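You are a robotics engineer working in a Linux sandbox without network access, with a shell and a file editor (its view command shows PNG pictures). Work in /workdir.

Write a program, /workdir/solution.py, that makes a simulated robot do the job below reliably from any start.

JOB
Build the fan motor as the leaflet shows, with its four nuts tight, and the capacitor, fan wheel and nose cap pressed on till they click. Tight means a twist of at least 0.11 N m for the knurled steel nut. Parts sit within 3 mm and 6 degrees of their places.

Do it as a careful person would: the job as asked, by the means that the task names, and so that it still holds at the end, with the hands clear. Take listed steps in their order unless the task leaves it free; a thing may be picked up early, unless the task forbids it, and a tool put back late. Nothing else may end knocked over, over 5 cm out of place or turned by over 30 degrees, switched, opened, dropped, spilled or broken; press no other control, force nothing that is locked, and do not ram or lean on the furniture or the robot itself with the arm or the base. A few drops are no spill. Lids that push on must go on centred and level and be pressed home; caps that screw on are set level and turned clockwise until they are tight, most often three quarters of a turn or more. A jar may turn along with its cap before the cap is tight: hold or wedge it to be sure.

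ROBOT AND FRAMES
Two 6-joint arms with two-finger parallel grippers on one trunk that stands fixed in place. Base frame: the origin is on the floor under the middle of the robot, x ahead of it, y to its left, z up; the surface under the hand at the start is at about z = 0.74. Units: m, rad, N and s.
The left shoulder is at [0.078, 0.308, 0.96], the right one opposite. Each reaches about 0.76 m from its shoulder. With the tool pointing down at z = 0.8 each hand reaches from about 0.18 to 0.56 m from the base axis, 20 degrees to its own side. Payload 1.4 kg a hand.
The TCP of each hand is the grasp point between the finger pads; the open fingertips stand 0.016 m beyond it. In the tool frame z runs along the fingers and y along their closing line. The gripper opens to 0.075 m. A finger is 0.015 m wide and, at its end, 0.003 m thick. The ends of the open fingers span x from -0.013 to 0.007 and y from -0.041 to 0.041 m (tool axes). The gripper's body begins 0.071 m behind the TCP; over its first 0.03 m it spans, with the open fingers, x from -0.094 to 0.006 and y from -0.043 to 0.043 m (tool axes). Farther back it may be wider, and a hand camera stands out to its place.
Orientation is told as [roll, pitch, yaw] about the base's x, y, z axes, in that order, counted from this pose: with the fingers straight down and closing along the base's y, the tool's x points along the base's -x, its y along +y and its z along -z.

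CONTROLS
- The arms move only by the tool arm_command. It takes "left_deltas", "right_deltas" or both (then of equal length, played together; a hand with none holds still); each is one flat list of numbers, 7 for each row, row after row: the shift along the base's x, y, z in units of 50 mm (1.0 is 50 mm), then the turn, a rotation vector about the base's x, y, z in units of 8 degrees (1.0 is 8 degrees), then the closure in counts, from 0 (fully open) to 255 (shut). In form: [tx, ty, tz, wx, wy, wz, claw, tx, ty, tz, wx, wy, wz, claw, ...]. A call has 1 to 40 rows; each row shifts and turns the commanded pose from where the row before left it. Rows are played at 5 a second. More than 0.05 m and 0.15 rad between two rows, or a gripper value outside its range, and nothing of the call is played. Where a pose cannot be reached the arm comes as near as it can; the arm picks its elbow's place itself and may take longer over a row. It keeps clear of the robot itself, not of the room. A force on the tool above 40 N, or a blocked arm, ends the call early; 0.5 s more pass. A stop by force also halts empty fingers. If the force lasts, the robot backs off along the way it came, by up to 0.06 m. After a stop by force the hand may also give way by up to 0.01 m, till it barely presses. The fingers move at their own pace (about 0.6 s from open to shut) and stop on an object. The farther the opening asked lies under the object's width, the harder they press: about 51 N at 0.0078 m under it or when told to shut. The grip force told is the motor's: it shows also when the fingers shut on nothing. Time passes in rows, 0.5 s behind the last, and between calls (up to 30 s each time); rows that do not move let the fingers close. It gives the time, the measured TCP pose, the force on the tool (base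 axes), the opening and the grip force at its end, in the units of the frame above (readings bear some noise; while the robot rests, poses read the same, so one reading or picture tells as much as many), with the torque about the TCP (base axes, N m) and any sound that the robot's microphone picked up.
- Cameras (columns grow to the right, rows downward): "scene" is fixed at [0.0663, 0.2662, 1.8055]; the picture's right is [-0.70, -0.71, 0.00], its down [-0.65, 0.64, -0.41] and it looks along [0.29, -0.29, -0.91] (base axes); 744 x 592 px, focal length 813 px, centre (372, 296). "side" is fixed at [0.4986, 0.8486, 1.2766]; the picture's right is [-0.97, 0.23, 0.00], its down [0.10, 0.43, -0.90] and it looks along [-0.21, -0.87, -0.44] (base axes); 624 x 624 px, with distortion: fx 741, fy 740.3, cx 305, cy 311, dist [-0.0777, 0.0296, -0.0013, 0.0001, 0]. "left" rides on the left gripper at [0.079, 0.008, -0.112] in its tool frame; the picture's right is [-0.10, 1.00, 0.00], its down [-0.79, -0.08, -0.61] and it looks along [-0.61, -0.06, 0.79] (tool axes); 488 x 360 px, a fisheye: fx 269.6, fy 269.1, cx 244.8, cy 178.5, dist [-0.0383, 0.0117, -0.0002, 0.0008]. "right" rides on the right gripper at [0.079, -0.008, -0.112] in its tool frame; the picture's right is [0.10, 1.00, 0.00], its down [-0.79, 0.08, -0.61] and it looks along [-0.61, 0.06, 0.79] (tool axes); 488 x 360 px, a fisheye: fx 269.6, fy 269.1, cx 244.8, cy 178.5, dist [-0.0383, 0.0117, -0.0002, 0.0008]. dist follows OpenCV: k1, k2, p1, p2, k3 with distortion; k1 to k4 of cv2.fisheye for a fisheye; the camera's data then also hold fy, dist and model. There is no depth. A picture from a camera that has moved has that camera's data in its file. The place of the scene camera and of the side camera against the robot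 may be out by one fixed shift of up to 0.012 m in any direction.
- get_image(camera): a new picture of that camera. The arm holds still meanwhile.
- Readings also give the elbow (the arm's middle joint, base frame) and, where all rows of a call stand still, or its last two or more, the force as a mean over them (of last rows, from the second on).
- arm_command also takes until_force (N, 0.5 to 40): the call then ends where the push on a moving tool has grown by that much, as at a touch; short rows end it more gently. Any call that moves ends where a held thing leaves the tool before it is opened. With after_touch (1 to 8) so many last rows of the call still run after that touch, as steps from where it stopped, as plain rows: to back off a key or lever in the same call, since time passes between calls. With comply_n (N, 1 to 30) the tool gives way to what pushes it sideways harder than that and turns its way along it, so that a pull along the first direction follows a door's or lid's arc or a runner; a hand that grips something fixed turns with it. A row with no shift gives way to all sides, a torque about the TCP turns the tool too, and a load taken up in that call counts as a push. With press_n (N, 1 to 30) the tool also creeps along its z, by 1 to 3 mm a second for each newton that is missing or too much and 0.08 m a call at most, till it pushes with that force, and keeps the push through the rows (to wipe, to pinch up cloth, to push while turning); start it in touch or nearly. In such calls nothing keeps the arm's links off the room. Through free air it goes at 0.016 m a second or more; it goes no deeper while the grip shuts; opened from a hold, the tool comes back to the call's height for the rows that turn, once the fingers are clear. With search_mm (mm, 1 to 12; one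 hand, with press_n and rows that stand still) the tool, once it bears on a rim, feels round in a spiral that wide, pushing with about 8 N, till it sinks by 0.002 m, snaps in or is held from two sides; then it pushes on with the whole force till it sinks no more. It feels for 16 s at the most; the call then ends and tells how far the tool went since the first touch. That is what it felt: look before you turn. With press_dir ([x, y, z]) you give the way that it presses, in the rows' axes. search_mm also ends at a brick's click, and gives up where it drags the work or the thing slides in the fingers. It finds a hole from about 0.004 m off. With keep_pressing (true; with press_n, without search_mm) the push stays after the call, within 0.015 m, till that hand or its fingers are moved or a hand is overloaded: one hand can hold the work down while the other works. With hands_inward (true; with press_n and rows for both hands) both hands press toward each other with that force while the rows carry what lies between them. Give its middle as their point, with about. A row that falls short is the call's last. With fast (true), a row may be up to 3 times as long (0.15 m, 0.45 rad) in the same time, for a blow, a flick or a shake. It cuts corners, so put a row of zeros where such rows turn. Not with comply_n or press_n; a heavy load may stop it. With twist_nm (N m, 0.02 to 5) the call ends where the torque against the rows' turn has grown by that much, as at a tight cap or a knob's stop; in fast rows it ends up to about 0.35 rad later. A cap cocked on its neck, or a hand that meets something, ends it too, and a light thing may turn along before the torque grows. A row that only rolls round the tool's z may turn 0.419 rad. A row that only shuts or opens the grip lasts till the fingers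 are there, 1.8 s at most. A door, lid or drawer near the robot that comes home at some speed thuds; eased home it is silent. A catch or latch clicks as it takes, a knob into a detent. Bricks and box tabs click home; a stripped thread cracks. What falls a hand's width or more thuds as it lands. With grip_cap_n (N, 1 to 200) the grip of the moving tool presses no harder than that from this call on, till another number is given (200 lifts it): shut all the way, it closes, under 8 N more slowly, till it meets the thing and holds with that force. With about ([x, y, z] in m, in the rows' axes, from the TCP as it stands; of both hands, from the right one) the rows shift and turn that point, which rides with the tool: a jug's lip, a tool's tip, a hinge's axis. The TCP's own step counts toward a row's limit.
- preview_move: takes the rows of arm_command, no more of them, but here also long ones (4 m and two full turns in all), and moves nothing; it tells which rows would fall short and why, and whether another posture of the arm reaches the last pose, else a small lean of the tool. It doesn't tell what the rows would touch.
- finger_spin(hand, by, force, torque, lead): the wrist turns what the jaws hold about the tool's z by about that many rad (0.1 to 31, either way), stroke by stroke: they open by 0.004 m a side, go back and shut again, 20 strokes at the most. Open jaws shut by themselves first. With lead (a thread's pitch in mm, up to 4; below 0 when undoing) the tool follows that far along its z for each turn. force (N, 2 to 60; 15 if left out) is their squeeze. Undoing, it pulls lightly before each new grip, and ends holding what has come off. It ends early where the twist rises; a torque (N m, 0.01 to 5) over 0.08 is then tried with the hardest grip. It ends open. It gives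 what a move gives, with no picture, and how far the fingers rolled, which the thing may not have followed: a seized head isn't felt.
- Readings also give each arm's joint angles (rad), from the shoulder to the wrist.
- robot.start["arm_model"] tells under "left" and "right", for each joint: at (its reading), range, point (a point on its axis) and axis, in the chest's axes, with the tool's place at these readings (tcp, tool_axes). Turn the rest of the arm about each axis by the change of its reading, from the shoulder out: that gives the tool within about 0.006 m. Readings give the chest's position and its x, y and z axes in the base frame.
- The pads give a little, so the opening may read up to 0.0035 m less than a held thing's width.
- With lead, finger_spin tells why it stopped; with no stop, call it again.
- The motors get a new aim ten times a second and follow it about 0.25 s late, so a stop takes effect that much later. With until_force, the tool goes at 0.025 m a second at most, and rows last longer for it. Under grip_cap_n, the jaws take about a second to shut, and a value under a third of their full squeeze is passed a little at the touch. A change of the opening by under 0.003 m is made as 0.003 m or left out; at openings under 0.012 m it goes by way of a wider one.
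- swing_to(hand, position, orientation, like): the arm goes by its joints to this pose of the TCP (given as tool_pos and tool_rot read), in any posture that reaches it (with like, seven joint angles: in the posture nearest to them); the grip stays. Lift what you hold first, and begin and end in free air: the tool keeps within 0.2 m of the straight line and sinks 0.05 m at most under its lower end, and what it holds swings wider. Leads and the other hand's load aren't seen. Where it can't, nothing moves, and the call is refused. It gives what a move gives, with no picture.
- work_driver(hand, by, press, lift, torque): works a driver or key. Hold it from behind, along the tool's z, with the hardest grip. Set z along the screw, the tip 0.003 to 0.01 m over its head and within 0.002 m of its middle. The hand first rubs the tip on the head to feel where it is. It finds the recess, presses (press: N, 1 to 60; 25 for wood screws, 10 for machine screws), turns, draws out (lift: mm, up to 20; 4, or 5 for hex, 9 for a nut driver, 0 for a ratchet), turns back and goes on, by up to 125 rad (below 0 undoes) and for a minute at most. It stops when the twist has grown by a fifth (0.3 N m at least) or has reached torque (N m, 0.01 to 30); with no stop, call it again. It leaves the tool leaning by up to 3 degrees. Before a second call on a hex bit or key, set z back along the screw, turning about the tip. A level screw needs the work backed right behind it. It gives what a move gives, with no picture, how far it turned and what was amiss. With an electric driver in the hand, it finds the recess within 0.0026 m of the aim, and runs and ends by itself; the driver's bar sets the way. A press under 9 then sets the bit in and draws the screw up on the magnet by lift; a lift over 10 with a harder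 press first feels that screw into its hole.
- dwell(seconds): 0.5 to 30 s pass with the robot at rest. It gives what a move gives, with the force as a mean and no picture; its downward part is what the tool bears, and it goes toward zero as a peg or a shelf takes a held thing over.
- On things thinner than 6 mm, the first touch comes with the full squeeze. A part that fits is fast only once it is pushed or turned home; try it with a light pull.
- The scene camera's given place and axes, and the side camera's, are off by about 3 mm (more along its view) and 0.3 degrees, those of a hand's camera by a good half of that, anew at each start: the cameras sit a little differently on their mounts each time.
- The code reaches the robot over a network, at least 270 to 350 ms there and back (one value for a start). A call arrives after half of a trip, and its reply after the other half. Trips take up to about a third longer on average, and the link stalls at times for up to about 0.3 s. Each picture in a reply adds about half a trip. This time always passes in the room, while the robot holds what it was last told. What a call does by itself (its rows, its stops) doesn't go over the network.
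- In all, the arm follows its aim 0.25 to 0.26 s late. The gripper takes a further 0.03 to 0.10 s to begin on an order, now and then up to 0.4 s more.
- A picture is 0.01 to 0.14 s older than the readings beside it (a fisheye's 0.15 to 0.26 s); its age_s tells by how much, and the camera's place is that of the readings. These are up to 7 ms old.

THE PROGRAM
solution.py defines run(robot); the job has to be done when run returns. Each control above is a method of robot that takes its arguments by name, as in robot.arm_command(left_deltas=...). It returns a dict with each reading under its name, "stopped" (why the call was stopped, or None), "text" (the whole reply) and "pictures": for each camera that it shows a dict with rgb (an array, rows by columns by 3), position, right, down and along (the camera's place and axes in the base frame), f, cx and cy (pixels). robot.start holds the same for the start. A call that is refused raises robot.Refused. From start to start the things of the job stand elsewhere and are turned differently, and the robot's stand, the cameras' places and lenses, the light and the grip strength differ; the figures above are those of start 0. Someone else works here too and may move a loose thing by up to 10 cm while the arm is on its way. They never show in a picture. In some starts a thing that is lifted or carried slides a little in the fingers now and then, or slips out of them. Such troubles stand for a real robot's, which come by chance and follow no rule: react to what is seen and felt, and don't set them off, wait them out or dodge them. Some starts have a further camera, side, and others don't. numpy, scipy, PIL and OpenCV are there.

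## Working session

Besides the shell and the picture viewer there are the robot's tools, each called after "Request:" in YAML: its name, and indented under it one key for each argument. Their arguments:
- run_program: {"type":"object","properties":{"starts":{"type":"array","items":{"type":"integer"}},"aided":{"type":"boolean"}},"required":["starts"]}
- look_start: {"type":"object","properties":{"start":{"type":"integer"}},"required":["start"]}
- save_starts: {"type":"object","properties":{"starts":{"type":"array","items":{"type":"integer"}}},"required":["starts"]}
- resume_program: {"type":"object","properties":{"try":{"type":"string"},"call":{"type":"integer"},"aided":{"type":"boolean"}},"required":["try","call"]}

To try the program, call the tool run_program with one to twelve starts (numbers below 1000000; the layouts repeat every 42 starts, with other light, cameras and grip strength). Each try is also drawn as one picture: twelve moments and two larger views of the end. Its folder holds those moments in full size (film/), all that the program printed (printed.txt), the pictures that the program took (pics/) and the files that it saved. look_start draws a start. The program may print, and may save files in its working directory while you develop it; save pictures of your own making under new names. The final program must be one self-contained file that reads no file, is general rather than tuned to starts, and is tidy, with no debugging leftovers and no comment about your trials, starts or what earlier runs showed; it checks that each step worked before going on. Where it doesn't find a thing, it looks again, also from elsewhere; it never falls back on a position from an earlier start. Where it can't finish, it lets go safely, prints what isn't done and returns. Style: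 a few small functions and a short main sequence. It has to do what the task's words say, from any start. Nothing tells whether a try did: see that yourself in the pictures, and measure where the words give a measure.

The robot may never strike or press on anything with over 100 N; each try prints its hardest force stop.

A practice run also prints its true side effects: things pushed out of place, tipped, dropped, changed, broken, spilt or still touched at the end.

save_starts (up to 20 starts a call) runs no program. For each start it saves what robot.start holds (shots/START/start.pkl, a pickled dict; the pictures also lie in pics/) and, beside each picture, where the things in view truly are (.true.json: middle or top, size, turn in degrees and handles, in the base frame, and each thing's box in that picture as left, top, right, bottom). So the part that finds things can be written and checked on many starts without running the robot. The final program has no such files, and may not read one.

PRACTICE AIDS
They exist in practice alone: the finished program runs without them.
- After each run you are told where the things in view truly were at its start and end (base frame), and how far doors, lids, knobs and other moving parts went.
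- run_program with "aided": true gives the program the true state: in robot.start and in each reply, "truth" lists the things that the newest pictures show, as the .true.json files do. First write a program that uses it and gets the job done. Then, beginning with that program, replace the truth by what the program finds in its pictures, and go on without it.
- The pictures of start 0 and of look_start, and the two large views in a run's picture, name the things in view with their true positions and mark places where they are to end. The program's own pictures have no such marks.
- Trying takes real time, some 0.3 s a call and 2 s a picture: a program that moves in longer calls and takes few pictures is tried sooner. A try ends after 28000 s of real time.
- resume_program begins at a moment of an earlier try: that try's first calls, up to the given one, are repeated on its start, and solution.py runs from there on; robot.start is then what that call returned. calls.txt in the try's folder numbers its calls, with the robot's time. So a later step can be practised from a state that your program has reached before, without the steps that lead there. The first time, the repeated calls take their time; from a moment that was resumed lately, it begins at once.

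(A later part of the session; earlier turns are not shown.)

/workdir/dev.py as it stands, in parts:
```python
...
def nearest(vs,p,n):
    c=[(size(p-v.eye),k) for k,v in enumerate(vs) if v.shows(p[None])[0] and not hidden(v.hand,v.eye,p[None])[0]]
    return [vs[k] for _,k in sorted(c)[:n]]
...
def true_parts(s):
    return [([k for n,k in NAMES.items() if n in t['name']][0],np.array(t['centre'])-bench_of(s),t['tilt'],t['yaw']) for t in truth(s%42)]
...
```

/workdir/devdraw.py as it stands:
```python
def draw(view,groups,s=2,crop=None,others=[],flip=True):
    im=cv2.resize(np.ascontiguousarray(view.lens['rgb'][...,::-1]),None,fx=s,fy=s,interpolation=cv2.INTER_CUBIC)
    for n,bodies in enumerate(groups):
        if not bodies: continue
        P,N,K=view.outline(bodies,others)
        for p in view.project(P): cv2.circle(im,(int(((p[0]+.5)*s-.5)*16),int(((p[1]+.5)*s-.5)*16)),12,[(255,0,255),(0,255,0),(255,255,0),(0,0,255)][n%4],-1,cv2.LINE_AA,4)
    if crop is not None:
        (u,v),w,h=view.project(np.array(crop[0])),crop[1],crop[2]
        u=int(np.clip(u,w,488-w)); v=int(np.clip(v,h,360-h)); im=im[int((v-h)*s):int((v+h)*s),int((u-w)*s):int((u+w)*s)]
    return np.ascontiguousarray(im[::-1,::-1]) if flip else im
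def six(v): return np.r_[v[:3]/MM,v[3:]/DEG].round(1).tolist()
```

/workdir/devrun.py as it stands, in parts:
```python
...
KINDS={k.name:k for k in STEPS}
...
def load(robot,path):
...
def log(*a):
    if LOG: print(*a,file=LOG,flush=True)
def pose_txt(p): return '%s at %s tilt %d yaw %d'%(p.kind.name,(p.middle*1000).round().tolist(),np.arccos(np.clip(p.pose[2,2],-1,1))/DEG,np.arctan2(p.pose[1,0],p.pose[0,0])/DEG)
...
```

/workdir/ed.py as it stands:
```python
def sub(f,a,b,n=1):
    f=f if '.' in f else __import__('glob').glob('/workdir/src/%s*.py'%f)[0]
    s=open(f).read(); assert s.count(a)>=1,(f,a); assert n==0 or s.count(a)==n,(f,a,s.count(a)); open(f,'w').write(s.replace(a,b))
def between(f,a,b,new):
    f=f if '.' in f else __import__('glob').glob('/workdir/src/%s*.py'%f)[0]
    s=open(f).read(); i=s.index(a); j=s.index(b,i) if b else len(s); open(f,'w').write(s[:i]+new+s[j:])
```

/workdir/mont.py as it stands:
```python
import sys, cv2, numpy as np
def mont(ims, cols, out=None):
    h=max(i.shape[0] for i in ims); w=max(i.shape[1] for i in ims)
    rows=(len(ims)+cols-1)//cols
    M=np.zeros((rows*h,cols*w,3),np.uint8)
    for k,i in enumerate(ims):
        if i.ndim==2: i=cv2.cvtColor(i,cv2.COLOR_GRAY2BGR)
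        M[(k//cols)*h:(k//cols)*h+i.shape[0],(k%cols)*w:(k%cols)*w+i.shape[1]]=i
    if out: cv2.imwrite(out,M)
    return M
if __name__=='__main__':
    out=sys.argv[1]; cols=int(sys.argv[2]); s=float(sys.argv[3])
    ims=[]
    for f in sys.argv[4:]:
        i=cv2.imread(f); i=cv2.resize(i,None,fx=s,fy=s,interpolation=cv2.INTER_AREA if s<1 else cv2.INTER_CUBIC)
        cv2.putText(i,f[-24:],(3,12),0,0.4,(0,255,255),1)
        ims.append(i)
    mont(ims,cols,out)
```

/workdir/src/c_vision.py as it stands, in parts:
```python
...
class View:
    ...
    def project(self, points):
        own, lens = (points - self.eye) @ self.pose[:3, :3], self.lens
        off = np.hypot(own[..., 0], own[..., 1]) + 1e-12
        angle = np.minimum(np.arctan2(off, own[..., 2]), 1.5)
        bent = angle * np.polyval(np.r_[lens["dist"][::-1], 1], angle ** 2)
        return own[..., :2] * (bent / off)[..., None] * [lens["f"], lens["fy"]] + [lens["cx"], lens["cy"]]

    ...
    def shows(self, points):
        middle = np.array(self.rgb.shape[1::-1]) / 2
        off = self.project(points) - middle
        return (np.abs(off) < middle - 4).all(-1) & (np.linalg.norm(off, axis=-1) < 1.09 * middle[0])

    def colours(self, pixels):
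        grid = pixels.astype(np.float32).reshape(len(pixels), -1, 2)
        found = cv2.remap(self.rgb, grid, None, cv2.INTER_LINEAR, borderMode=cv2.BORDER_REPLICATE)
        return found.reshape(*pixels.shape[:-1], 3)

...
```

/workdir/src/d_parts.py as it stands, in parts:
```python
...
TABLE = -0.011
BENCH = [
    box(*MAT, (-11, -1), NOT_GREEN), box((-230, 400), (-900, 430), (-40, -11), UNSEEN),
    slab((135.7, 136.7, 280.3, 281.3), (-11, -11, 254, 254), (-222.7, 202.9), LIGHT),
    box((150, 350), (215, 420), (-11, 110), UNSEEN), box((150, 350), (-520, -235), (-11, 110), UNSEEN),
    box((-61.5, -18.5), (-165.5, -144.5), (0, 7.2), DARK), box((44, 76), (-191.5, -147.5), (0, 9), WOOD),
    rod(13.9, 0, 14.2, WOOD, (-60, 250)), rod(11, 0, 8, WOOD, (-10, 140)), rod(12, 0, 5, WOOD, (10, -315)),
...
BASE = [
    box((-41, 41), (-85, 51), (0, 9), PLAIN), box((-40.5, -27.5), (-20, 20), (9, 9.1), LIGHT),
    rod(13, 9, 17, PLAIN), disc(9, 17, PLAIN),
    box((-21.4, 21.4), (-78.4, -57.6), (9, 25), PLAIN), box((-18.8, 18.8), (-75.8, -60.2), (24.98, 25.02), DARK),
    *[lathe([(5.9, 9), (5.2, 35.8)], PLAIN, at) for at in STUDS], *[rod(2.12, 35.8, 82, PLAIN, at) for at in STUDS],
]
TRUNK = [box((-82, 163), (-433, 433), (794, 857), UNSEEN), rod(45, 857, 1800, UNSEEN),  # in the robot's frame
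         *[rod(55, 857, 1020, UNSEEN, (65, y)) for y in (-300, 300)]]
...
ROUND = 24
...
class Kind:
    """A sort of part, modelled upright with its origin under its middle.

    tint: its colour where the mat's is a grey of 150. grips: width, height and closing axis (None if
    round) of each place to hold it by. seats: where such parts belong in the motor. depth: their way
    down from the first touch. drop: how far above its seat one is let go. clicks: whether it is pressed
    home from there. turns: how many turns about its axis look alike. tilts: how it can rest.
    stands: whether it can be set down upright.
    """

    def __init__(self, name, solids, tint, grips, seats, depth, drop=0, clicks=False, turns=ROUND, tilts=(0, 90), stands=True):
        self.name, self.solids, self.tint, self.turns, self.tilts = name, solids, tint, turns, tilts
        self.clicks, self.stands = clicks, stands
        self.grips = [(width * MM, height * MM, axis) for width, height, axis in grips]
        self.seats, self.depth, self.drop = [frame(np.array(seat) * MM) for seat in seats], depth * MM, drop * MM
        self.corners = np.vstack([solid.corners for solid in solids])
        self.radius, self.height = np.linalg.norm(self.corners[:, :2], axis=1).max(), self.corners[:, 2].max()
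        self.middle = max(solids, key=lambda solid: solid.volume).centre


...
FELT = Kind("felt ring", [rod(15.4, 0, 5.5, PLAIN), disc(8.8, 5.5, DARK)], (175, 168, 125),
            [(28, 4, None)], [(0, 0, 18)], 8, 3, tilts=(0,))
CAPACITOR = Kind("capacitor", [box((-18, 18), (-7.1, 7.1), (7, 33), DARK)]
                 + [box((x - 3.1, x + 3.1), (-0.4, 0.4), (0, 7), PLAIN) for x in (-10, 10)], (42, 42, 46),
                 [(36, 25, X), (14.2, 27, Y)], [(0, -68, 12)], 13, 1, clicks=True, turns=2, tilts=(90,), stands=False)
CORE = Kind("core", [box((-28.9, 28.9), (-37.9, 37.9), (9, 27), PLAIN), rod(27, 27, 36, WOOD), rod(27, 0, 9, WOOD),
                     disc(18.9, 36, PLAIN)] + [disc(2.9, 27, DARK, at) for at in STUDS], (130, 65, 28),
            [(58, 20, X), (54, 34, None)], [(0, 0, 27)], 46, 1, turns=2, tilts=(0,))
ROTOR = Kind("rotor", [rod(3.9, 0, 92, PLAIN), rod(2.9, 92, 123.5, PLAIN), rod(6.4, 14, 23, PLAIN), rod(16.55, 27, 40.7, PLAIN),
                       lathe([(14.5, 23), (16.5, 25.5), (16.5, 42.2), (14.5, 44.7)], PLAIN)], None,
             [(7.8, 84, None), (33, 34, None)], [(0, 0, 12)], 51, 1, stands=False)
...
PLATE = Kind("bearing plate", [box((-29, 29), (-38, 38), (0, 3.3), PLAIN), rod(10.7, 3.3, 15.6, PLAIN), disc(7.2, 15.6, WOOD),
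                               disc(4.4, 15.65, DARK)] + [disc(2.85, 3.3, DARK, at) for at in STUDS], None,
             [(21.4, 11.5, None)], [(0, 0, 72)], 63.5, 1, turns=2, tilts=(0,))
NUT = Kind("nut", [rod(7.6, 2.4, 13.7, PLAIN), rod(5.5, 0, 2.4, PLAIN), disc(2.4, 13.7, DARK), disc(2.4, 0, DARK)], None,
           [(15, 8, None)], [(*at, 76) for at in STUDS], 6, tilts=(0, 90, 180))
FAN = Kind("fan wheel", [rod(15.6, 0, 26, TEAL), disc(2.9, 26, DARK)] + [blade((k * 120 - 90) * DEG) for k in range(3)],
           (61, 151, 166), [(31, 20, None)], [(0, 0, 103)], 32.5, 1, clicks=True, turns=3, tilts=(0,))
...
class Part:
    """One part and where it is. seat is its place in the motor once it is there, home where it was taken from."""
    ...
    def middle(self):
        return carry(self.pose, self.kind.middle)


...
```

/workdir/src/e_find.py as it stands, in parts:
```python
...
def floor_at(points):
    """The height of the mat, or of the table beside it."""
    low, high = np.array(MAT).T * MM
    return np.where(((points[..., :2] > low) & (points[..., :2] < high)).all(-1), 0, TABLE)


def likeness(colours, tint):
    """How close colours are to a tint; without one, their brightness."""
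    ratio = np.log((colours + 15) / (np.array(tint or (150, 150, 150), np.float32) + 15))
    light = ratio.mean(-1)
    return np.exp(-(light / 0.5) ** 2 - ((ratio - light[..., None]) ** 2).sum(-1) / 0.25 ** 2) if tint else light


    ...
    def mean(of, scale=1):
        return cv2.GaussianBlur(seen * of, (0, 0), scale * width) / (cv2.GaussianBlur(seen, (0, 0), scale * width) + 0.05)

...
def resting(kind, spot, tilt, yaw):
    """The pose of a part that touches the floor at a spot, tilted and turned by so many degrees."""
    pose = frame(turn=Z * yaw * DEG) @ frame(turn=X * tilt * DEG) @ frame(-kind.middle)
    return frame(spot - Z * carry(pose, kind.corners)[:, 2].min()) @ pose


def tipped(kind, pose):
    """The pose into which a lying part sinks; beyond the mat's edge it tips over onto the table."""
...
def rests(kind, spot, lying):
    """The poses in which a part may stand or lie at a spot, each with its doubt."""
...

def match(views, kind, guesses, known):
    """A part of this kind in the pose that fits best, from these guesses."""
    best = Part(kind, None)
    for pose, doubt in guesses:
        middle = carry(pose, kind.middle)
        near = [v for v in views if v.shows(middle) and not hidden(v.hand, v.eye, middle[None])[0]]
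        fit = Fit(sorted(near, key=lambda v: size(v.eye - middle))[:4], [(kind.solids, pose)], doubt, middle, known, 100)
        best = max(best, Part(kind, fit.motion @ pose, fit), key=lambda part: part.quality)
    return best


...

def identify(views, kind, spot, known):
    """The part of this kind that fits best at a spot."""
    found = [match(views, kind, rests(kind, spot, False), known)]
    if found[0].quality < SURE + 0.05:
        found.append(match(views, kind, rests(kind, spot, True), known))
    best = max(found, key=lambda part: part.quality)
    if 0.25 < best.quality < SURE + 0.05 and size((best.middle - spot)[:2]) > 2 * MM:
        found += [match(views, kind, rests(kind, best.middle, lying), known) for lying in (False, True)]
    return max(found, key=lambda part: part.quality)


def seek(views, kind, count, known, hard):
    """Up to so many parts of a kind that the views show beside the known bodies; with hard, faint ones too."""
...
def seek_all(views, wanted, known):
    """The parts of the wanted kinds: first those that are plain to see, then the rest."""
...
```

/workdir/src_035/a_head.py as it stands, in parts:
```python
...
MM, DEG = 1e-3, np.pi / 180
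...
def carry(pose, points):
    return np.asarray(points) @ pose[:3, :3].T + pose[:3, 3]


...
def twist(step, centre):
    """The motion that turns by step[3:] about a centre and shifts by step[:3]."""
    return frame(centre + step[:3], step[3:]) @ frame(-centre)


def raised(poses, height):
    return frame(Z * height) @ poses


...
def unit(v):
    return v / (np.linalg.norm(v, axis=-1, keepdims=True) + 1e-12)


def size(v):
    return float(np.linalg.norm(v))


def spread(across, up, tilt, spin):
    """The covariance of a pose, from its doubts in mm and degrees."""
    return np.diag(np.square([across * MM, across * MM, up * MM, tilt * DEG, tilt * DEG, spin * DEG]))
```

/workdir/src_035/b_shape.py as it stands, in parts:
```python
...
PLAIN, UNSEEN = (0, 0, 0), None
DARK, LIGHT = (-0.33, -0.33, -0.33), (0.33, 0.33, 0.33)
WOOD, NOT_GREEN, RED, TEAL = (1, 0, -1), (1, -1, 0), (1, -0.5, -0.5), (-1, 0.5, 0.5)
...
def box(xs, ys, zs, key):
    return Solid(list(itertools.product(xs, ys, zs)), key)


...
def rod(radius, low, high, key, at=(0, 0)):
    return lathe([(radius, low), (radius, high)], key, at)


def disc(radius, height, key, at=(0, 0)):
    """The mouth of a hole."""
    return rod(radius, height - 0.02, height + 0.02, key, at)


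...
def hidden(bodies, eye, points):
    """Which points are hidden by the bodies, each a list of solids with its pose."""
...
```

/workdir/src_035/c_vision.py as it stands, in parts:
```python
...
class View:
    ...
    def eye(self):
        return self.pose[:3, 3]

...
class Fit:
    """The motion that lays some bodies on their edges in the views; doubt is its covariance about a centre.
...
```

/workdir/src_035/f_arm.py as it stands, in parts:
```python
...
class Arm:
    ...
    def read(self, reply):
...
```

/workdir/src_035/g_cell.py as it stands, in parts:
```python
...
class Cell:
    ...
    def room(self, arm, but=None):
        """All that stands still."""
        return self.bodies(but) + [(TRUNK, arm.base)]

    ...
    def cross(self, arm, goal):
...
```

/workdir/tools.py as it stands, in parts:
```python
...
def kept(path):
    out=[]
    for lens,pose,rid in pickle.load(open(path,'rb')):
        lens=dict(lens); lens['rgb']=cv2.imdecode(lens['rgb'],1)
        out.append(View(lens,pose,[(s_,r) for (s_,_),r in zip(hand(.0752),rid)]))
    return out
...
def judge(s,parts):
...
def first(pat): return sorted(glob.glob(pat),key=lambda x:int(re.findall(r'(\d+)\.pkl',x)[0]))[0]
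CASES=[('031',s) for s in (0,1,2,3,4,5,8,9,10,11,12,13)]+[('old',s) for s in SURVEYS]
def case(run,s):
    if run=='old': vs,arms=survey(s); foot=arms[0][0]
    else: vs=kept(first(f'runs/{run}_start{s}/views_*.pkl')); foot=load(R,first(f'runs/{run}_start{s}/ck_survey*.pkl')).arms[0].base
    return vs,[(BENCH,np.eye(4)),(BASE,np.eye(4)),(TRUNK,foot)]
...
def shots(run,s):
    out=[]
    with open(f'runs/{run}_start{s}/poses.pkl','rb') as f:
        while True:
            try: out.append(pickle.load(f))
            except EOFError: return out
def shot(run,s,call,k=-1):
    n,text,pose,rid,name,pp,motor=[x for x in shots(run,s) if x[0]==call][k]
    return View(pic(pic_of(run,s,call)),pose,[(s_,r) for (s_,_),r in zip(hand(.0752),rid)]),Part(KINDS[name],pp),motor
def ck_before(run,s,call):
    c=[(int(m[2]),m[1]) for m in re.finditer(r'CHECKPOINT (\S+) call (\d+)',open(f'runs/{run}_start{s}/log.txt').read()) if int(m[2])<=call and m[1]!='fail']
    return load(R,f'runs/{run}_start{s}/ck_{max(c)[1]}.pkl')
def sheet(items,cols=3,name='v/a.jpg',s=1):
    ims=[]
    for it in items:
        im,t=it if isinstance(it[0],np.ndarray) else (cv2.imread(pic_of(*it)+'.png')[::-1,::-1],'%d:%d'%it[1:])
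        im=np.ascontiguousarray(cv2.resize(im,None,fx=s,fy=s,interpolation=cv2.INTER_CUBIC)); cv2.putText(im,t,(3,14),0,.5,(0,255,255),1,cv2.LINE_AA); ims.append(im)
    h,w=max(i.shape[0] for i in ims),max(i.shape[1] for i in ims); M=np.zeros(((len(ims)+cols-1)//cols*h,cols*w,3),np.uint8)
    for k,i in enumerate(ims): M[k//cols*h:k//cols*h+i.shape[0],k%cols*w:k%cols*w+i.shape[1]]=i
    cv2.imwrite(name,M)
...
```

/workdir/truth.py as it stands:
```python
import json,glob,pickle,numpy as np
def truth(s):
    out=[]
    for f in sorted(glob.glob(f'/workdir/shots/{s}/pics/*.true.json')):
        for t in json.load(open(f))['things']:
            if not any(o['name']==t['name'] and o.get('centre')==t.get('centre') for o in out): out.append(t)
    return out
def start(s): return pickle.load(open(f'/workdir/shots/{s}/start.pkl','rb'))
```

```bash
cd /workdir && cat > t62.py <<'E'
exec(open('dev.py').read())
items=[]
for s,n in ((175,56),(175,84),(204,58),(204,79),(204,90),(292,74),(451,61),(630,58),(156,59),(337,63)):
    v,p,m=shot('035',s,n); base=load(R,first(f'runs/035_start{s}/ck_survey*.pkl')).arms[0].base; known=[(BENCH,np.eye(4)),(BASE,m),(TRUNK,base)]
    p=match([v],CAPACITOR,[(p.pose,spread(2,.3,1.5,4))],known)
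    items+= [(draw(v,[],3.2,(p.middle,48,48)),'%d:%d'%(s,n)),(draw(v,[[p.body]],3.2,(p.middle,48,48),known),'%.2f'%p.quality)]
sheet(items,4)
E
python3 t62.py
```

```text
(no output)
```

View /workdir/v/a.jpg

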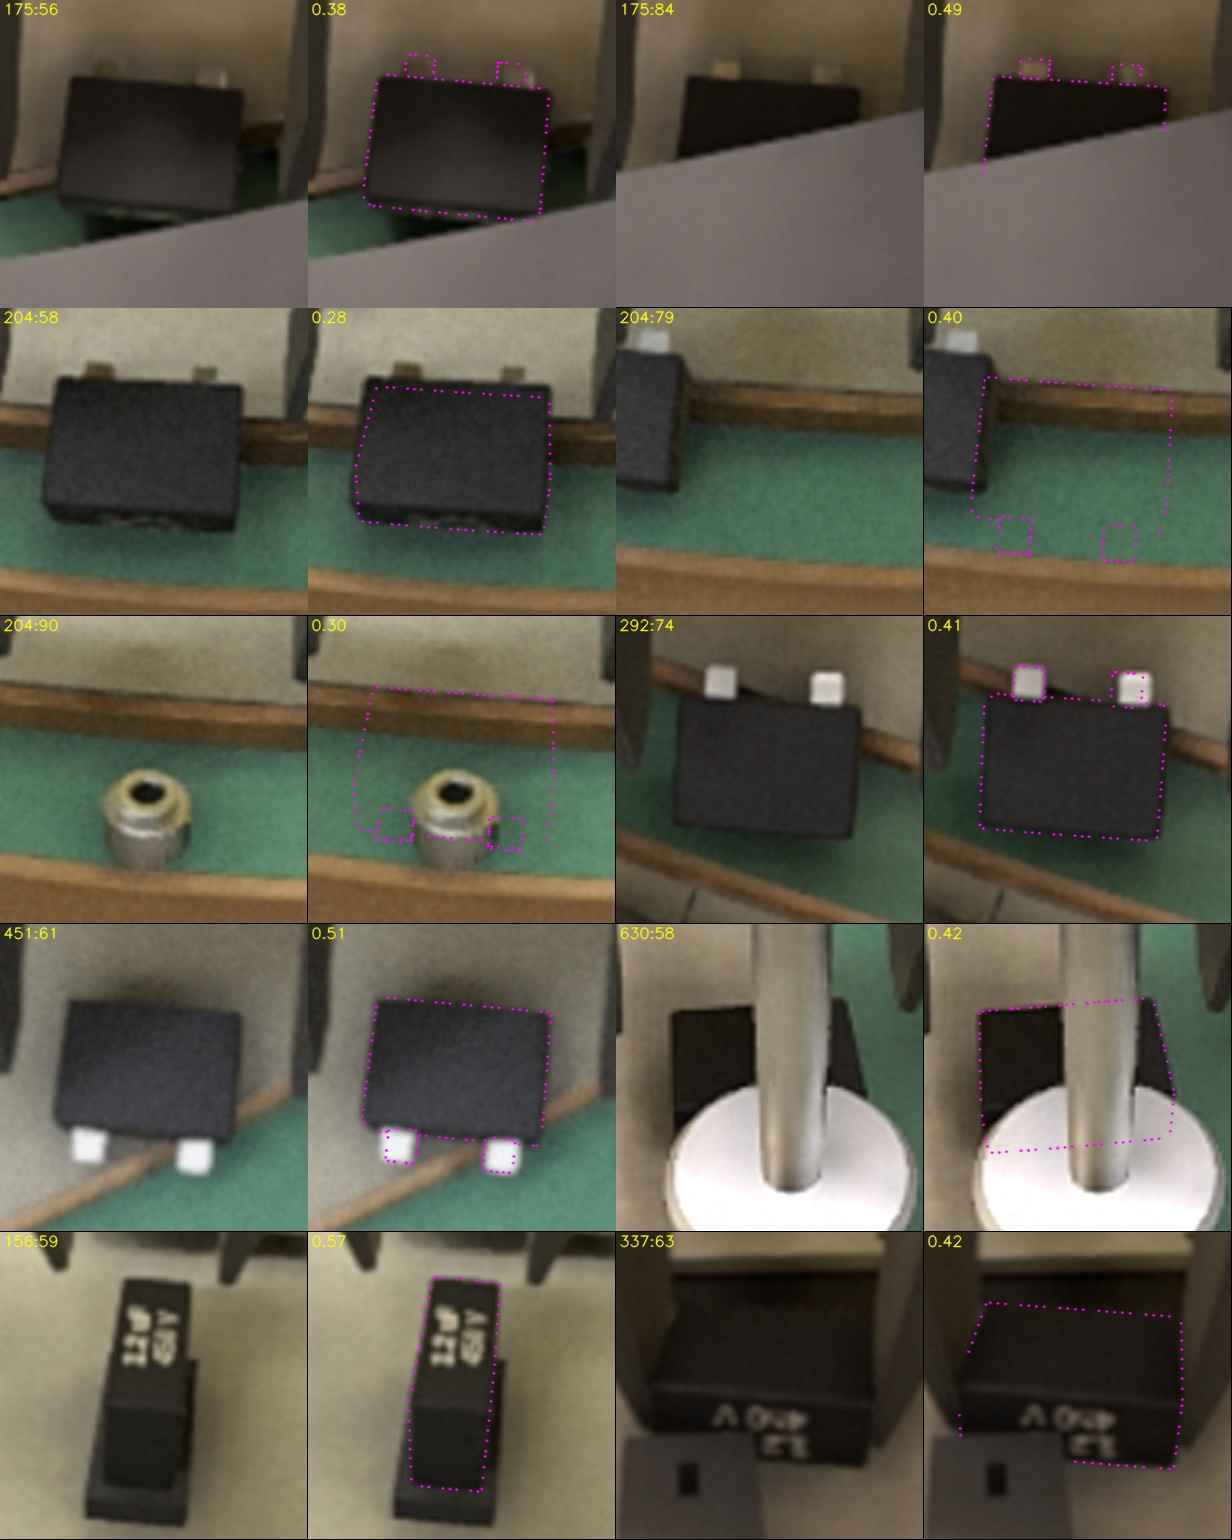

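```bash
cd /workdir && cat > t64.py <<'E'
exec(open('dev.py').read())
def fill(views,kind,pose,known):
    main=max(kind.solids,key=lambda s:s.volume); P=carry(pose,main.centre+.7*(main.points-main.centre)); out=[]
    for v in views:
        p=P[v.shows(P)]; p=p[~hidden(known+v.hand,v.eye,p)]
        if len(p): out+=list(likeness(v.colours(v.project(p)),kind.tint))
    return np.percentile(out,[50,75]) if len(out)>3 else np.array([-1,-1])
v,p,m=shot('035',204,90); known=[(BENCH,np.eye(4))]
for t in (0,180):
    b=match([v],NUT,[(resting(NUT,np.array([-.221,.068,TABLE]),t,0),spread(2,.3,.5,.1))],known); print('inverted nut as',t,'%.2f'%b.quality,b.fit.count,'%.2f'%b.fit.weakest,np.arcsin(unit(v.eye-b.middle)[2])/DEG)
R_={}
for s in (156,175,204,226,292,337,403,451,630):
    base=load(R,first(f'runs/035_start{s}/ck_survey*.pkl')).arms[0].base
    for x in shots('035',s):
        n,text,pose,rid,name,pp,motor=x
        if KINDS[name].tint and re.fullmatch(r'0\.\d\d',text) and float(text)>0:
            v,p,m=shot('035',s,n); f=fill([v],p.kind,p.pose,[(TRUNK,base)]); R_.setdefault(name,[]).append((f[1],f[0],s,n))
for k,r in R_.items(): r.sort(); print(k,len(r),'median %.2f'%r[len(r)//2][0],' '.join('%d:%d %d/%d'%(s,n,a*100,b*100) for a,b,s,n in r[:9]))
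R_={}
for run,s in CASES:
    if not os.path.exists(f'v/found{s}.pkl'): continue
    vs,known=case(run,s)
    for n,pose in pickle.load(open(f'v/found{s}.pkl','rb')):
        k=KINDS[n]
        if k.tint: f=fill(nearest(vs,carry(pose,k.middle),4),k,pose,known); R_.setdefault(n,[]).append((f[1],f[0],s))
print('survey')
for k,r in R_.items(): r.sort(); print(k,len(r),'median %.2f'%r[len(r)//2][0],' '.join('%d %d/%d'%(s,a*100,b*100) for a,b,s in r[:6]))
E
time python3 t64.py
```

```text
inverted nut as 0 0.49 51 0.39 51.08903257394883
inverted nut as 180 0.45 77 0.38 51.00050877150368
bronze bush 27 median 0.51 226:36 0/0 226:33 0/0 226:31 1/0 292:36 15/9 403:36 17/12 204:37 24/18 292:33 32/15 337:36 32/22 403:33 37/25
capacitor 54 median 0.84 630:64 4/1 630:60 5/2 175:94 9/8 175:84 11/8 451:94 15/5 204:79 19/11 204:81 23/14 630:58 25/5 451:90 27/14
felt ring 27 median 0.97 451:141 9/6 403:100 26/13 451:138 36/25 451:134 60/46 403:97 61/46 403:95 93/87 292:185 94/90 175:109 95/93 337:130 96/90
core 38 median 0.02 403:121 0/0 403:136 0/0 451:169 0/0 204:130 0/0 451:166 0/0 337:157 0/0 630:134 0/0 204:128 0/0 403:133 0/0
red collar 37 median 0.49 156:242 0/0 156:212 0/0 156:270 0/0 156:187 5/2 175:205 13/6 292:328 16/7 292:300 16/7 156:268 21/0 337:221 24/15
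sleeve 99 median 0.62 292:364 11/6 292:450 13/6 337:313 14/6 156:398 14/8 156:454 15/12 451:322 16/12 226:246 19/9 292:422 19/10 451:373 21/15
fan wheel 24 median 0.29 292:915 8/3 175:870 9/4 292:912 9/6 175:867 11/8 337:655 18/10 292:910 20/15 226:787 22/14 156:831 24/12 630:844 24/15
survey
felt ring 35 median 0.97 186 91/81 67 93/85 12 93/79 630 93/79 204 93/89 1 94/86
fan wheel 35 median 0.94 186 -100/-100 1 83/61 58 89/69 49 89/37 175 90/58 630 90/67
core 35 median 0.03 451 0/0 70 0/0 12 1/0 5 1/0 403 1/0 13 1/0
bronze bush 35 median 0.81 630 64/42 0 65/42 61 66/42 9 71/48 292 71/54 8 72/46
red collar 35 median 0.81 1 69/49 58 70/49 3 72/51 83 73/53 630 74/56 70 74/54
capacitor 35 median 0.87 630 72/66 156 73/54 30 75/54 57 76/57 60 80/68 67 80/49
sleeve 139 median 0.87 630 76/49 61 80/54 175 80/50 337 80/69 30 80/64 10 80/62
real	0m23.320s
user	0m20.909s
sys	0m2.452s
```

```bash
cd /workdir && cat > t65.py <<'E'
exec(open('dev.py').read())
RING=np.array([(r*np.cos(a),r*np.sin(a),13.7) for r in (3.8,4.6,5.4,6.2) for a in np.arange(16)*np.pi/8])*MM
def rough(v,pose,known=[]):
    P=carry(pose,RING); ok=v.shows(P)&~hidden(known+v.hand,v.eye,P)
    if ok.sum()<20: return -1
    b=np.log(v.colours(v.project(P[ok])).mean(1)+10); A=np.c_[np.ones(ok.sum()),RING[ok,:2]]; r=b-A@np.linalg.lstsq(A,b,rcond=None)[0]
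    return r.std()*100
v,p,m=shot('035',204,90); known=[(BENCH,np.eye(4))]; items=[]
for t in (0,180):
    b=match([v],NUT,[(resting(NUT,np.array([-.221,.068,TABLE]),t,0),spread(2,.3,.5,.1))],known)
    if t==0: items.append((draw(v,[],8,(b.middle,22,22)),'')); print('inverted',rough(v,b.pose))
    items.append((draw(v,[[b.body]],8,(b.middle,22,22)),'%d %.2f'%(t,b.quality)))
sheet(items,3)
for s in (156,175,226,292,337,403,451,630):
    out=[]; base=load(R,first(f'runs/035_start{s}/ck_survey*.pkl')).arms[0].base; known=[(BENCH,np.eye(4)),(TRUNK,base)]
    for n,text,pose,rid,name,pp,motor in shots('035',s):
        if name=='nut' and re.fullmatch(r'0\.\d\d',text) and abs(pp[2,2])>.8 and len(out)<14:
            v,p,m=shot('035',s,n); b=match([v],NUT,[(resting(NUT,np.r_[p.middle[:2],floor_at(p.middle)],0,0),spread(2,.3,.5,.1))],known)
            if b.quality>.4: out.append('%d:e%d:%d'%(n,np.arcsin(unit(v.eye-b.middle)[2])/DEG,rough(v,b.pose,known[1:])))
    print(s,' '.join(out))
print('survey')
for run,s in [c for c in CASES if c[1] in (156,204,78,30,49,630,451)]:
    vs,known=case(run,s); out=[]
    for k,p,tilt,yaw in true_parts(s):
        if k is NUT and abs(tilt-90)>60:
            r=[]
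            for v in nearest(vs,p,3):
                b=match([v],NUT,[(resting(NUT,np.r_[p[:2],floor_at(p)],0,0),spread(1.5,.3,.5,.1))],known)
                if b.quality>.25: r.append('e%d:%d'%(np.arcsin(unit(v.eye-b.middle)[2])/DEG,rough(v,b.pose,known[2:])))
            out.append('t%d '%tilt+' '.join(r))
    print(s,' | '.join(out))
E
time python3 t65.py
```

```text
inverted 31.57064914921873
156 511:e50:3 514:e45:4 517:e42:5 609:e87:3 624:e87:8 639:e87:5 654:e87:4 669:e88:8 693:e88:3
175 399:e49:2 401:e45:4 404:e41:7 484:e45:3 486:e40:5 489:e36:8 598:e49:5 600:e45:4 603:e41:8 812:e86:18 825:e87:10 838:e86:19 851:e87:21
226 408:e50:3 410:e45:2 413:e42:8 501:e41:6 503:e36:5 506:e32:6
292 506:e50:3 508:e46:4 511:e42:9 656:e42:5 658:e37:5 661:e33:6 749:e46:4 751:e42:4 754:e38:10 834:e46:2 836:e41:4 839:e38:9
337 428:e83:3 439:e83:3 450:e83:4 461:e83:3 472:e83:3 483:e83:4 494:e83:4 505:e83:4 516:e83:4 527:e83:3 539:e83:4 550:e84:4 561:e83:3 572:e83:4
403 458:e41:5 460:e36:6 463:e32:5 627:e41:7 629:e35:4 632:e31:11 723:e41:5 726:e35:5 729:e32:12 820:e41:4 822:e36:5 982:e28:8 984:e22:6 987:e17:7
451 497:e49:5 499:e45:4 502:e43:15 599:e49:5 601:e45:6 604:e42:12 703:e50:5 706:e44:6 807:e50:4 810:e45:7 912:e50:3 914:e45:4 917:e42:15 1013:e42:5
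630 386:e42:4 388:e36:4 391:e32:7 488:e42:3 490:e37:5 493:e32:6 566:e33:5 571:e46:4 573:e41:3 576:e37:6 705:e33:7 710:e46:4 712:e41:5 715:e37:7
survey
30 t180 e60:10 e63:14 | t180 e33:5 | t0 e74:3 e66:3
49 t0 e63:3 e60:2 e48:4 | t180  | t0 e73:3 e71:2 e62:3 | t0 e64:3 e61:3 e53:6
78 t180 e58:6 e57:7 e52:4 | t180 e73:5 e58:5 | t0 e59:3 e53:3 e52:4 | t0 e61:3 e58:2 e54:3
156 t180 e81:9 e62:5 | t180 e86:8 | t0 e68:1 e67:3 e25:1
204 t180 e66:11 e58:7 e51:9 | t180 e69:7 e56:6 e45:8 | t0 e69:3 e55:3 e56:4 | t0 e56:4 e54:3 e49:4
451 t0 e58:2 e56:2 e50:2 | t0 e71:3 e61:2 e61:2
630 t0 e70:3 e60:3 e44:6 | t0 e69:2 e59:2 e47:4 | t0 e57:3 e59:2 e54:3 | t0 e58:3 e55:3 e54:3
real	0m12.578s
user	0m11.866s
sys	0m1.092s
```

View /workdir/v/a.jpg

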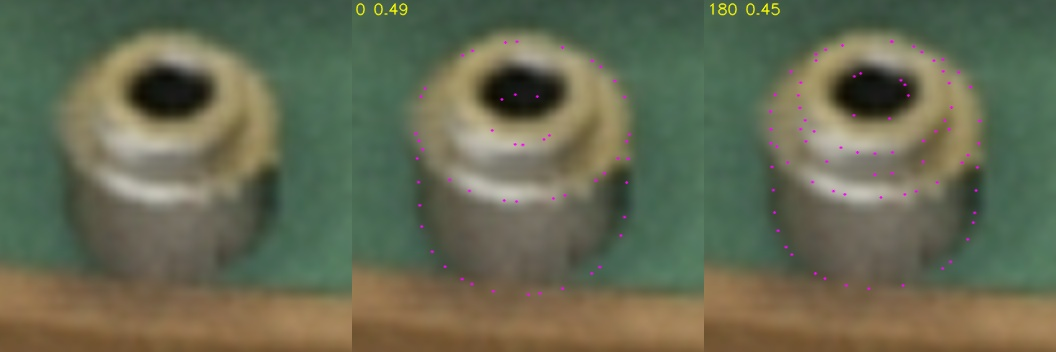

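```bash
cd /workdir && cat > t66.py <<'E'
exec(open('dev.py').read())
def model(r=7.6,h=13.7,rn=5.5,hn=2.4,rb=2.4):
    return Kind('nut',[rod(r,hn,h,PLAIN),rod(rn,0,hn,PLAIN),disc(2.4,h,DARK),disc(rb,0,DARK)],None,[(15,8,None)],[],6,tilts=(0,90,180))
B=[(BENCH,np.eye(4))]
I=[([shot('035',204,90)[0]],np.array([-.221,.068,TABLE]),B)]
for run,s in [c for c in CASES if c[1] in (204,78)]:
    vs,known=case(run,s)
    I+=[(vs,np.r_[p[:2],floor_at(p)],known) for k,p,tilt,yaw in true_parts(s) if k is NUT and tilt>150]
base=load(R,first(f'runs/035_start175/ck_survey*.pkl')).arms[0].base
for n in (812,838): v,p,m=shot('035',175,n); I.append(([v],np.r_[p.middle[:2],TABLE],B+[(TRUNK,base)]))
U=[]
for s,ns in ((630,(386,488,571,710)),(292,(506,656,749,834)),(403,(458,627,723,982)),(451,(497,599,703,1013,1313)),(226,(408,501)),(175,(399,484))):
    for n in ns: v,p,m=shot('035',s,n); U.append(([v],np.r_[p.middle[:2],floor_at(p.middle)],B))
def q(K,c,t): return match(c[0],K,[(resting(K,c[1],t,0),spread(2,.3,.5,.1))]*2,c[2]).quality*100
for k in ({},dict(hn=3.0),dict(hn=3.4),dict(hn=3.0,rb=2.8),dict(hn=3.4,rb=2.8),dict(hn=3.4,rb=2.8,rn=5.2),dict(hn=3.0,rb=2.8,rn=5.2),dict(hn=3.8,rb=2.8,rn=5.2),dict(hn=3.4,rb=2.8,rn=4.9)):
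    K=model(**k); d=[q(K,c,180)-q(K,c,0) for c in U]
    print(k,' '.join('%d/%d'%(q(K,c,180),q(K,c,0)) for c in I),'| upright diff',np.sort(d)[::-1][:5].round(),'mean %.0f'%np.mean(d),flush=True)
E
time python3 t66.py
```

```text
{} 45/48 51/52 45/45 51/46 35/42 43/53 39/44 | upright diff [ -2.  -8.  -8.  -9. -11.] mean -15
{'hn': 3.0} 50/49 54/47 43/46 56/46 44/41 43/51 40/44 | upright diff [ -8. -10. -10. -13. -14.] mean -16
{'hn': 3.4} 53/51 53/49 41/50 54/46 39/42 42/57 42/45 | upright diff [ -7.  -8. -10. -12. -12.] mean -16
{'hn': 3.0, 'rb': 2.8} 53/49 52/47 42/46 55/46 40/41 46/51 41/44 | upright diff [ -9. -11. -11. -12. -13.] mean -17
{'hn': 3.4, 'rb': 2.8} 56/51 52/49 39/50 49/47 39/42 45/57 43/45 | upright diff [ -9. -10. -11. -12. -13.] mean -17
{'hn': 3.4, 'rb': 2.8, 'rn': 5.2} 51/53 49/50 40/50 52/46 39/39 45/57 49/44 | upright diff [ -9.  -9. -12. -13. -13.] mean -16
{'hn': 3.0, 'rb': 2.8, 'rn': 5.2} 48/52 52/48 41/47 52/47 45/41 47/53 49/44 | upright diff [ -8.  -9. -10. -13. -14.] mean -16
{'hn': 3.8, 'rb': 2.8, 'rn': 5.2} 51/51 52/48 44/51 54/45 42/40 45/58 47/41 | upright diff [ -8. -10. -10. -11. -12.] mean -16
{'hn': 3.4, 'rb': 2.8, 'rn': 4.9} 49/52 50/48 42/50 53/47 40/43 43/55 48/45 | upright diff [ -9. -10. -11. -11. -12.] mean -15
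real	0m33.064s
user	0m32.392s
sys	0m0.847s
```

```bash
cd /workdir && cat > e2.py <<'E'
from ed import *
sub('d_parts','[rod(7.6, 2.4, 13.7, PLAIN), rod(5.5, 0, 2.4, PLAIN), disc(2.4, 13.7, DARK), disc(2.4, 0, DARK)]','[rod(7.6, 3.1, 13.7, PLAIN), rod(5.5, 0, 3.1, PLAIN), disc(2.4, 13.7, DARK), disc(2.7, 0, DARK)]')
sub('d_parts','[box((-28.9, 28.9), (-37.9, 37.9), (9, 27), PLAIN), rod(27, 27, 36, WOOD), rod(27, 0, 9, WOOD),','[rod(27, 27, 36, WOOD), rod(27, 0, 9, WOOD), box((-28.9, 28.9), (-37.9, 37.9), (9, 27), PLAIN),')
sub('d_parts',"tint: its colour where the mat's is a grey of 150. grips:","tint: its first solid's colour where the mat's is a grey of 150. grips:")
between('e_find','def match(','def identify(','''def facing(views, point):
    """The nearest views that show a point."""
    near = [view for view in views if view.shows(point) and not hidden(view.hand, view.eye, point[None])[0]]
    return sorted(near, key=lambda view: size(view.eye - point))[:4]


def match(views, kind, guesses, known):
    """A part of this kind in the pose that fits best, from these guesses."""
    best = Part(kind, None)
    for pose, doubt in guesses:
        middle = carry(pose, kind.middle)
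        fit = Fit(facing(views, middle), [(kind.solids, pose)], doubt, middle, known, 100)
        best = max(best, Part(kind, fit.motion @ pose, fit), key=lambda part: part.quality)
    return best


def belief(views, part, known):
    """The quality of a part's fit; less where it lacks its tint or, if it has none, edges on one side."""
    kind, solid = part.kind, part.kind.solids[0]
    if not part.quality:
        return 0
    if not kind.tint:
        return min(part.quality, 1.65 * part.fit.weakest)
    points, tints = carry(part.pose, solid.centre + 0.85 * (solid.points - solid.centre)), [0]
    for view in facing(views, part.middle):
        seen = view.shows(points) & ~hidden(known + view.hand, view.eye, points)
        tints += list(likeness(view.colours(view.project(points)), kind.tint)[seen])
    return part.quality * min(np.percentile(tints, 75) / 0.4, 1)


def turn_round(views, part, doubt, known, margin):
    """Takes a part to lie end for end, if that fits better by a margin; tells whether it does."""
    kind = part.kind
    twin = part.pose @ twist(np.r_[0, 0, 0, np.pi, 0, 0], kind.middle)
    twin = raised(twin, carry(part.pose, kind.corners)[:, 2].min() - carry(twin, kind.corners)[:, 2].min())
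    own, other = (match(views, kind, [(pose, doubt)], known) for pose in (part.pose, twin))
    if kind is NUT:
        margin -= 0.05 * part.pose[2, 2]  # an upturned nut fits the upright outline nearly as well as its own
    log('  ends',kind.name,*['%.2f %.1f |'%(p.quality,p.fit.evidence) for p in (own,other) if p.fit])
    if turned := other.quality > max(own.quality + margin, LIKELY) and (not own.fit or other.fit.evidence > own.fit.evidence):
        part.pose = other.pose
    return turned


''')
sub('e_find','''        found += [match(views, kind, rests(kind, best.middle, lying), known) for lying in (False, True)]
    return max(found, key=lambda part: part.quality)
''','''        found += [match(views, kind, rests(kind, best.middle, lying), known) for lying in (False, True)]
    best = max(found, key=lambda part: part.quality)
    best.quality = belief(views, best, known)
    return best
''')
E
python3 e2.py && cat > t67.py <<'E'
exec(open('dev.py').read())
def log(*a): print('    ',*a,end='')
for run,s in CASES:
    vs,known=case(run,s); t=[x for x in true_parts(s) if x[0] is CAPACITOR][0]
    if t[2]<30: continue
    known=known+[(KINDS[n].solids,p) for n,p in pickle.load(open(f'v/found{s}.pkl','rb')) if n in('fan wheel','core','bearing plate','felt ring')]
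    P=seek(vs,CAPACITOR,1,known,False) or seek(vs,CAPACITOR,1,known,True)
    print('  ',s,s%42,(t[1]*1000).round(),t[2],judge(s,P).split('capa:')[1].split('ring')[0],flush=True)
E
time python3 t67.py
```

```text
       ends capacitor 0.68 89.9 | 0.57 68.2 |   0 0 [-177.    9.    7.] 90  68 
       ends capacitor 0.71 83.6 | 0.60 76.8 |   1 1 [  -2. -170.    7.] 90  71 
       ends capacitor 0.73 114.4 | 0.64 83.9 |   2 2 [-192.    9.    7.] 90  73 
       ends capacitor 0.69 92.9 | 0.58 70.9 |   3 3 [-115. -160.    7.] 90  69 
       ends capacitor 0.66 86.6 | 0.55 66.9 |   5 5 [-176.  -63.    7.] 90  65 
       ends capacitor 0.70 94.0 | 0.69 77.0 |   8 8 [-146. -162.    7.] 90  69 
       ends capacitor 0.72 111.1 | 0.63 85.9 |   9 9 [ -22. -121.    7.] 90  71 
       ends capacitor 0.65 85.3 | 0.58 67.7 |   11 11 [-186.  -36.    7.] 90  64 
       ends capacitor 0.68 86.0 | 0.55 70.6 |   13 13 [ -80. -159.    7.] 90  68 
       ends capacitor 0.69 100.2 | 0.60 71.2 |   45 3 [-115. -160.    7.] 90  69 
       ends capacitor 0.62 89.5 | 0.54 62.3 |   48 6 [-202. -130.    5.] 113  62 
       ends capacitor 0.59 77.7 | 0.51 66.7 |   49 7 [-191.    4.    7.] 90  59 
       ends capacitor 0.61 25.9 | 0.48 31.9 |   58 16 [-206.  128.    3.] 116  60(5mm,64/116) 
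       ends capacitor 0.69 77.3 | 0.57 76.9 |   60 18 [-201.   -5.    5.] 127  69(6mm,48/127) 
       ends capacitor 0.74 104.9 | 0.64 84.5 |   61 19 [-114. -155.    7.] 90  73 
       ends capacitor 0.41 35.9 | 0.50 43.9 |   70 28 [-211.  -72.    0.] 64  43(3mm,79/64) 
       ends capacitor 0.68 94.0 | 0.62 73.3 |   73 31 [-180. -120.    7.] 90  67 
       ends capacitor 0.48 54.0 | 0.50 45.6 |   78 36 [-204.  -56.    4.] 119  46(2mm,104/119) 
       ends capacitor 0.63 78.9 | 0.58 68.4 |   175 7 [-191.    4.    7.] 90  62 
       ends capacitor 0.76 66.1 | 0.61 76.1 |   186 18 [-201.   -5.    5.] 127  75(7mm,52/127) 
       ends capacitor 0.53 42.5 | 0.38 36.6 |   204 36 [-204.  -56.    4.] 119  53(6mm,87/119) 
       ends capacitor 0.68 40.2 | 0.56 64.9 |   226 16 [-206.  128.    3.] 116  68(7mm,71/116) 
       ends capacitor 0.58 78.6 | 0.53 61.1 |   292 40 [-204.    2.    4.] 113  58 
       ends capacitor 0.60 67.4 | 0.49 55.3 |   337 1 [  -2. -170.    7.] 90  58 
       ends capacitor 0.72 109.5 | 0.61 75.2 |   451 31 [-180. -120.    7.] 90  71 
       ends capacitor 0.73 93.9 | 0.56 68.2 |   630 0 [-177.    9.    7.] 90  72 
real	1m21.224s
user	1m48.662s
sys	0m0.824s
```

```bash
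cd /workdir && cat > e3.py <<'E'
from ed import *
between('e_find','def tipped(','def facing(','''def tipped(kind, pose, angle):
    """The pose of a lying part that has tipped by an angle over the mat's edge."""
    middle, points = carry(pose, kind.middle), np.vstack([solid.edges[:, 0] for solid in kind.solids])
    outward = unit(np.sign(floor_at(middle - 0.02 * np.eye(3)) - floor_at(middle + 0.02 * np.eye(3))))
    pose = twist(np.r_[0, 0, 0, angle * np.cross(Z, outward)], middle) @ pose
    return raised(pose, (floor_at(carry(pose, points)) - carry(pose, points)[:, 2]).max())


def rests(kind, spot, lying):
    """The poses in which a part may stand or lie at a spot, each with its doubt."""
    long = lying and kind is ROTOR
    reach = 8 if long else 2.5 + 0.1 * kind.radius / MM
    floors = set(floor_at(spot + 0.5 * kind.radius * COMPASS))
    turns, step = (1, 15 if long else 45) if lying else (kind.turns, 30)
    spin = min(step / 1.5, 20) if turns < ROUND else 0.1
    for tilt, floor in itertools.product(kind.tilts, floors):
        for yaw in np.arange(0, 359 / turns, step) if lying == bool(tilt % 180) else []:
            pose = resting(kind, np.array([*spot[:2], floor]), tilt, yaw)
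            if kind is CAPACITOR and floor < 0:
                yield tipped(kind, pose, 0.48), spread(reach, 3, 7, spin)
            elif kind in (FELT, PLATE, FAN, CORE):  # these may lie half on something
                yield from ((pose, spread(reach, 4, lean, spin)) for lean in (3, 12))
            else:
                yield pose, spread(reach, 0.5, 12 if tilt % 90 else 0.5, spin)


''')
E
python3 e3.py && sed -i 's/^    if t\[2\]<30: continue/    if t[1][0]>-.185: continue/' t67.py && python3 t67.py; ls runs/035_start204/views*; cat t50.py; grep -i core runs/035_start204/printed.txt | tail -5; ls runs/035_start204/*.json runs/035_start204/*.txt
```

```text
       ends capacitor 0.73 114.5 | 0.64 83.3 |   2 2 [-192.    9.    7.] 90  73 
       ends capacitor 0.65 85.2 | 0.58 67.7 |   11 11 [-186.  -36.    7.] 90  64 
       ends capacitor 0.63 91.2 | 0.53 61.3 |   48 6 [-202. -130.    5.] 113  62 
       ends capacitor 0.59 77.7 | 0.51 65.2 |   49 7 [-191.    4.    7.] 90  59 
       ends capacitor 0.60 26.3 | 0.47 31.6 |   58 16 [-206.  128.    3.] 116  60(5mm,65/116) 
       ends capacitor 0.68 79.2 | 0.56 75.0 |   60 18 [-201.   -5.    5.] 127  67(6mm,51/127) 
       ends capacitor 0.62 65.0 | 0.50 58.8 |   70 28 [-211.  -72.    0.] 64  62 
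       ends capacitor 0.68 101.2 | 0.56 64.2 |   78 36 [-204.  -56.    4.] 119  67 
       ends capacitor 0.63 78.3 | 0.59 70.0 |   175 7 [-191.    4.    7.] 90  62 
       ends capacitor 0.76 66.3 | 0.61 75.5 |   186 18 [-201.   -5.    5.] 127  75(7mm,52/127) 
       ends capacitor 0.67 101.9 | 0.58 68.4 |   204 36 [-204.  -56.    4.] 119  66 
       ends capacitor 0.66 53.4 | 0.60 72.0 |   226 16 [-206.  128.    3.] 116  66(6mm,69/116) 
       ends capacitor 0.58 81.9 | 0.53 58.4 |   292 40 [-204.    2.    4.] 113  59 
runs/035_start204/views_148.pkl
runs/035_start204/views_157.pkl
runs/035_start204/views_183.pkl
runs/035_start204/views_209.pkl
runs/035_start204/views_235.pkl
runs/035_start204/views_244.pkl
runs/035_start204/views_270.pkl
runs/035_start204/views_28.pkl
runs/035_start204/views_296.pkl
runs/035_start204/views_322.pkl
runs/035_start204/views_331.pkl
runs/035_start204/views_357.pkl
runs/035_start204/views_383.pkl
runs/035_start204/views_409.pkl
runs/035_start204/views_64.pkl
runs/035_start204/views_70.pkl
runs/035_start204/views_76.pkl
runs/035_start204/views_87.pkl
runs/035_start204/views_96.pkl
exec(open('dev.py').read())
log=print
def go(run,s,n,kind):
    vs=kept(f'runs/{run}_start{s}/views_{n}.pkl'); f=glob.glob(f'runs/{run}_start{s}/ck_*[a-z]{n}.pkl') or [first(f'runs/{run}_start{s}/ck_survey*.pkl')]
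    cell=load(R,f[0]); cell.parts=[p for p in cell.parts if p.kind is not kind]
    t=time.time(); P=seek_all(vs,[kind],cell.room(cell.arms[0]))
    print(s,n,[(pose_txt(p),'%.2f'%p.quality,'roll %.2f low %.1f'%(p.pose[2,0],carry(p.pose,kind.corners)[:,2].min()*1000)) for p in P],'%.0fs'%(time.time()-t),flush=True)
if sys.argv[1]=='0':
  for n in (102,129,155,165,190,205,222): go('033',258,n,FELT)
  go('033',226,199,ROTOR); go('033',144,28,ROTOR)
else:
  for s in (144,226,258):
    for f in sorted(glob.glob(f'runs/033_start{s}/views_*.pkl'),key=lambda x:int(re.findall(r'(\d+)\.pkl',x)[0]))[:1 if s==226 else 2]: go('033',s,int(re.findall(r'(\d+)\.pkl',f)[0]),CAPACITOR)
  for s in (48,58,60,70,78):
    vs,known=case('old',s); P=seek_all(vs,[CAPACITOR],known); print(s,[(pose_txt(p),'%.2f'%p.quality) for p in P],[(t[1]*1000).round().tolist()+[t[2]] for t in true_parts(s) if t[0] is CAPACITOR],flush=True)
trying again: the core is not where it was
trying again: the core is not where it was
trying again: the core is not where it was
trying again: the core is not where it was
FAILED 03core RuntimeError('too many troubles')
runs/035_start204/calls.txt
runs/035_start204/log.txt
runs/035_start204/printed.txtls: cannot access 'runs/035_start204/*.json': No such file or directory
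```

```bash
cd /workdir && cat > t68.py <<'E'
exec(open('dev.py').read())
log=print; items=[]
for n in (148,157,183,244):
    vs=kept(f'runs/035_start204/views_{n}.pkl'); cell=ck_before('035',204,140); cell.parts=[p for p in cell.parts if p.kind is not CORE]
    for a in cell.arms: a.part=None
    t=time.time(); P=seek_all(vs,[CORE],cell.room(cell.arms[0]))
    print(n,len(vs),[(pose_txt(p),'%.2f'%p.quality) for p in P],'%.0fs'%(time.time()-t),flush=True)
    c=np.array([-.067,.067,.02])
    for v in nearest(vs,c,2): items.append((draw(v,[[p.body for p in P]],2.5,(c,65,65)),'%d'%n))
sheet(items,4)
E
python3 t68.py
```

```text
148 2 [('core at [-66.0, 67.0, 22.0] tilt 10 yaw 140', '0.72')] 2s
157 2 [('core at [-66.0, 67.0, 22.0] tilt 11 yaw 140', '0.68')] 2s
183 12 [('core at [-67.0, 67.0, 23.0] tilt 10 yaw 140', '0.76')] 4s
244 2 [('core at [-66.0, 67.0, 22.0] tilt 10 yaw 140', '0.71')] 2s
```

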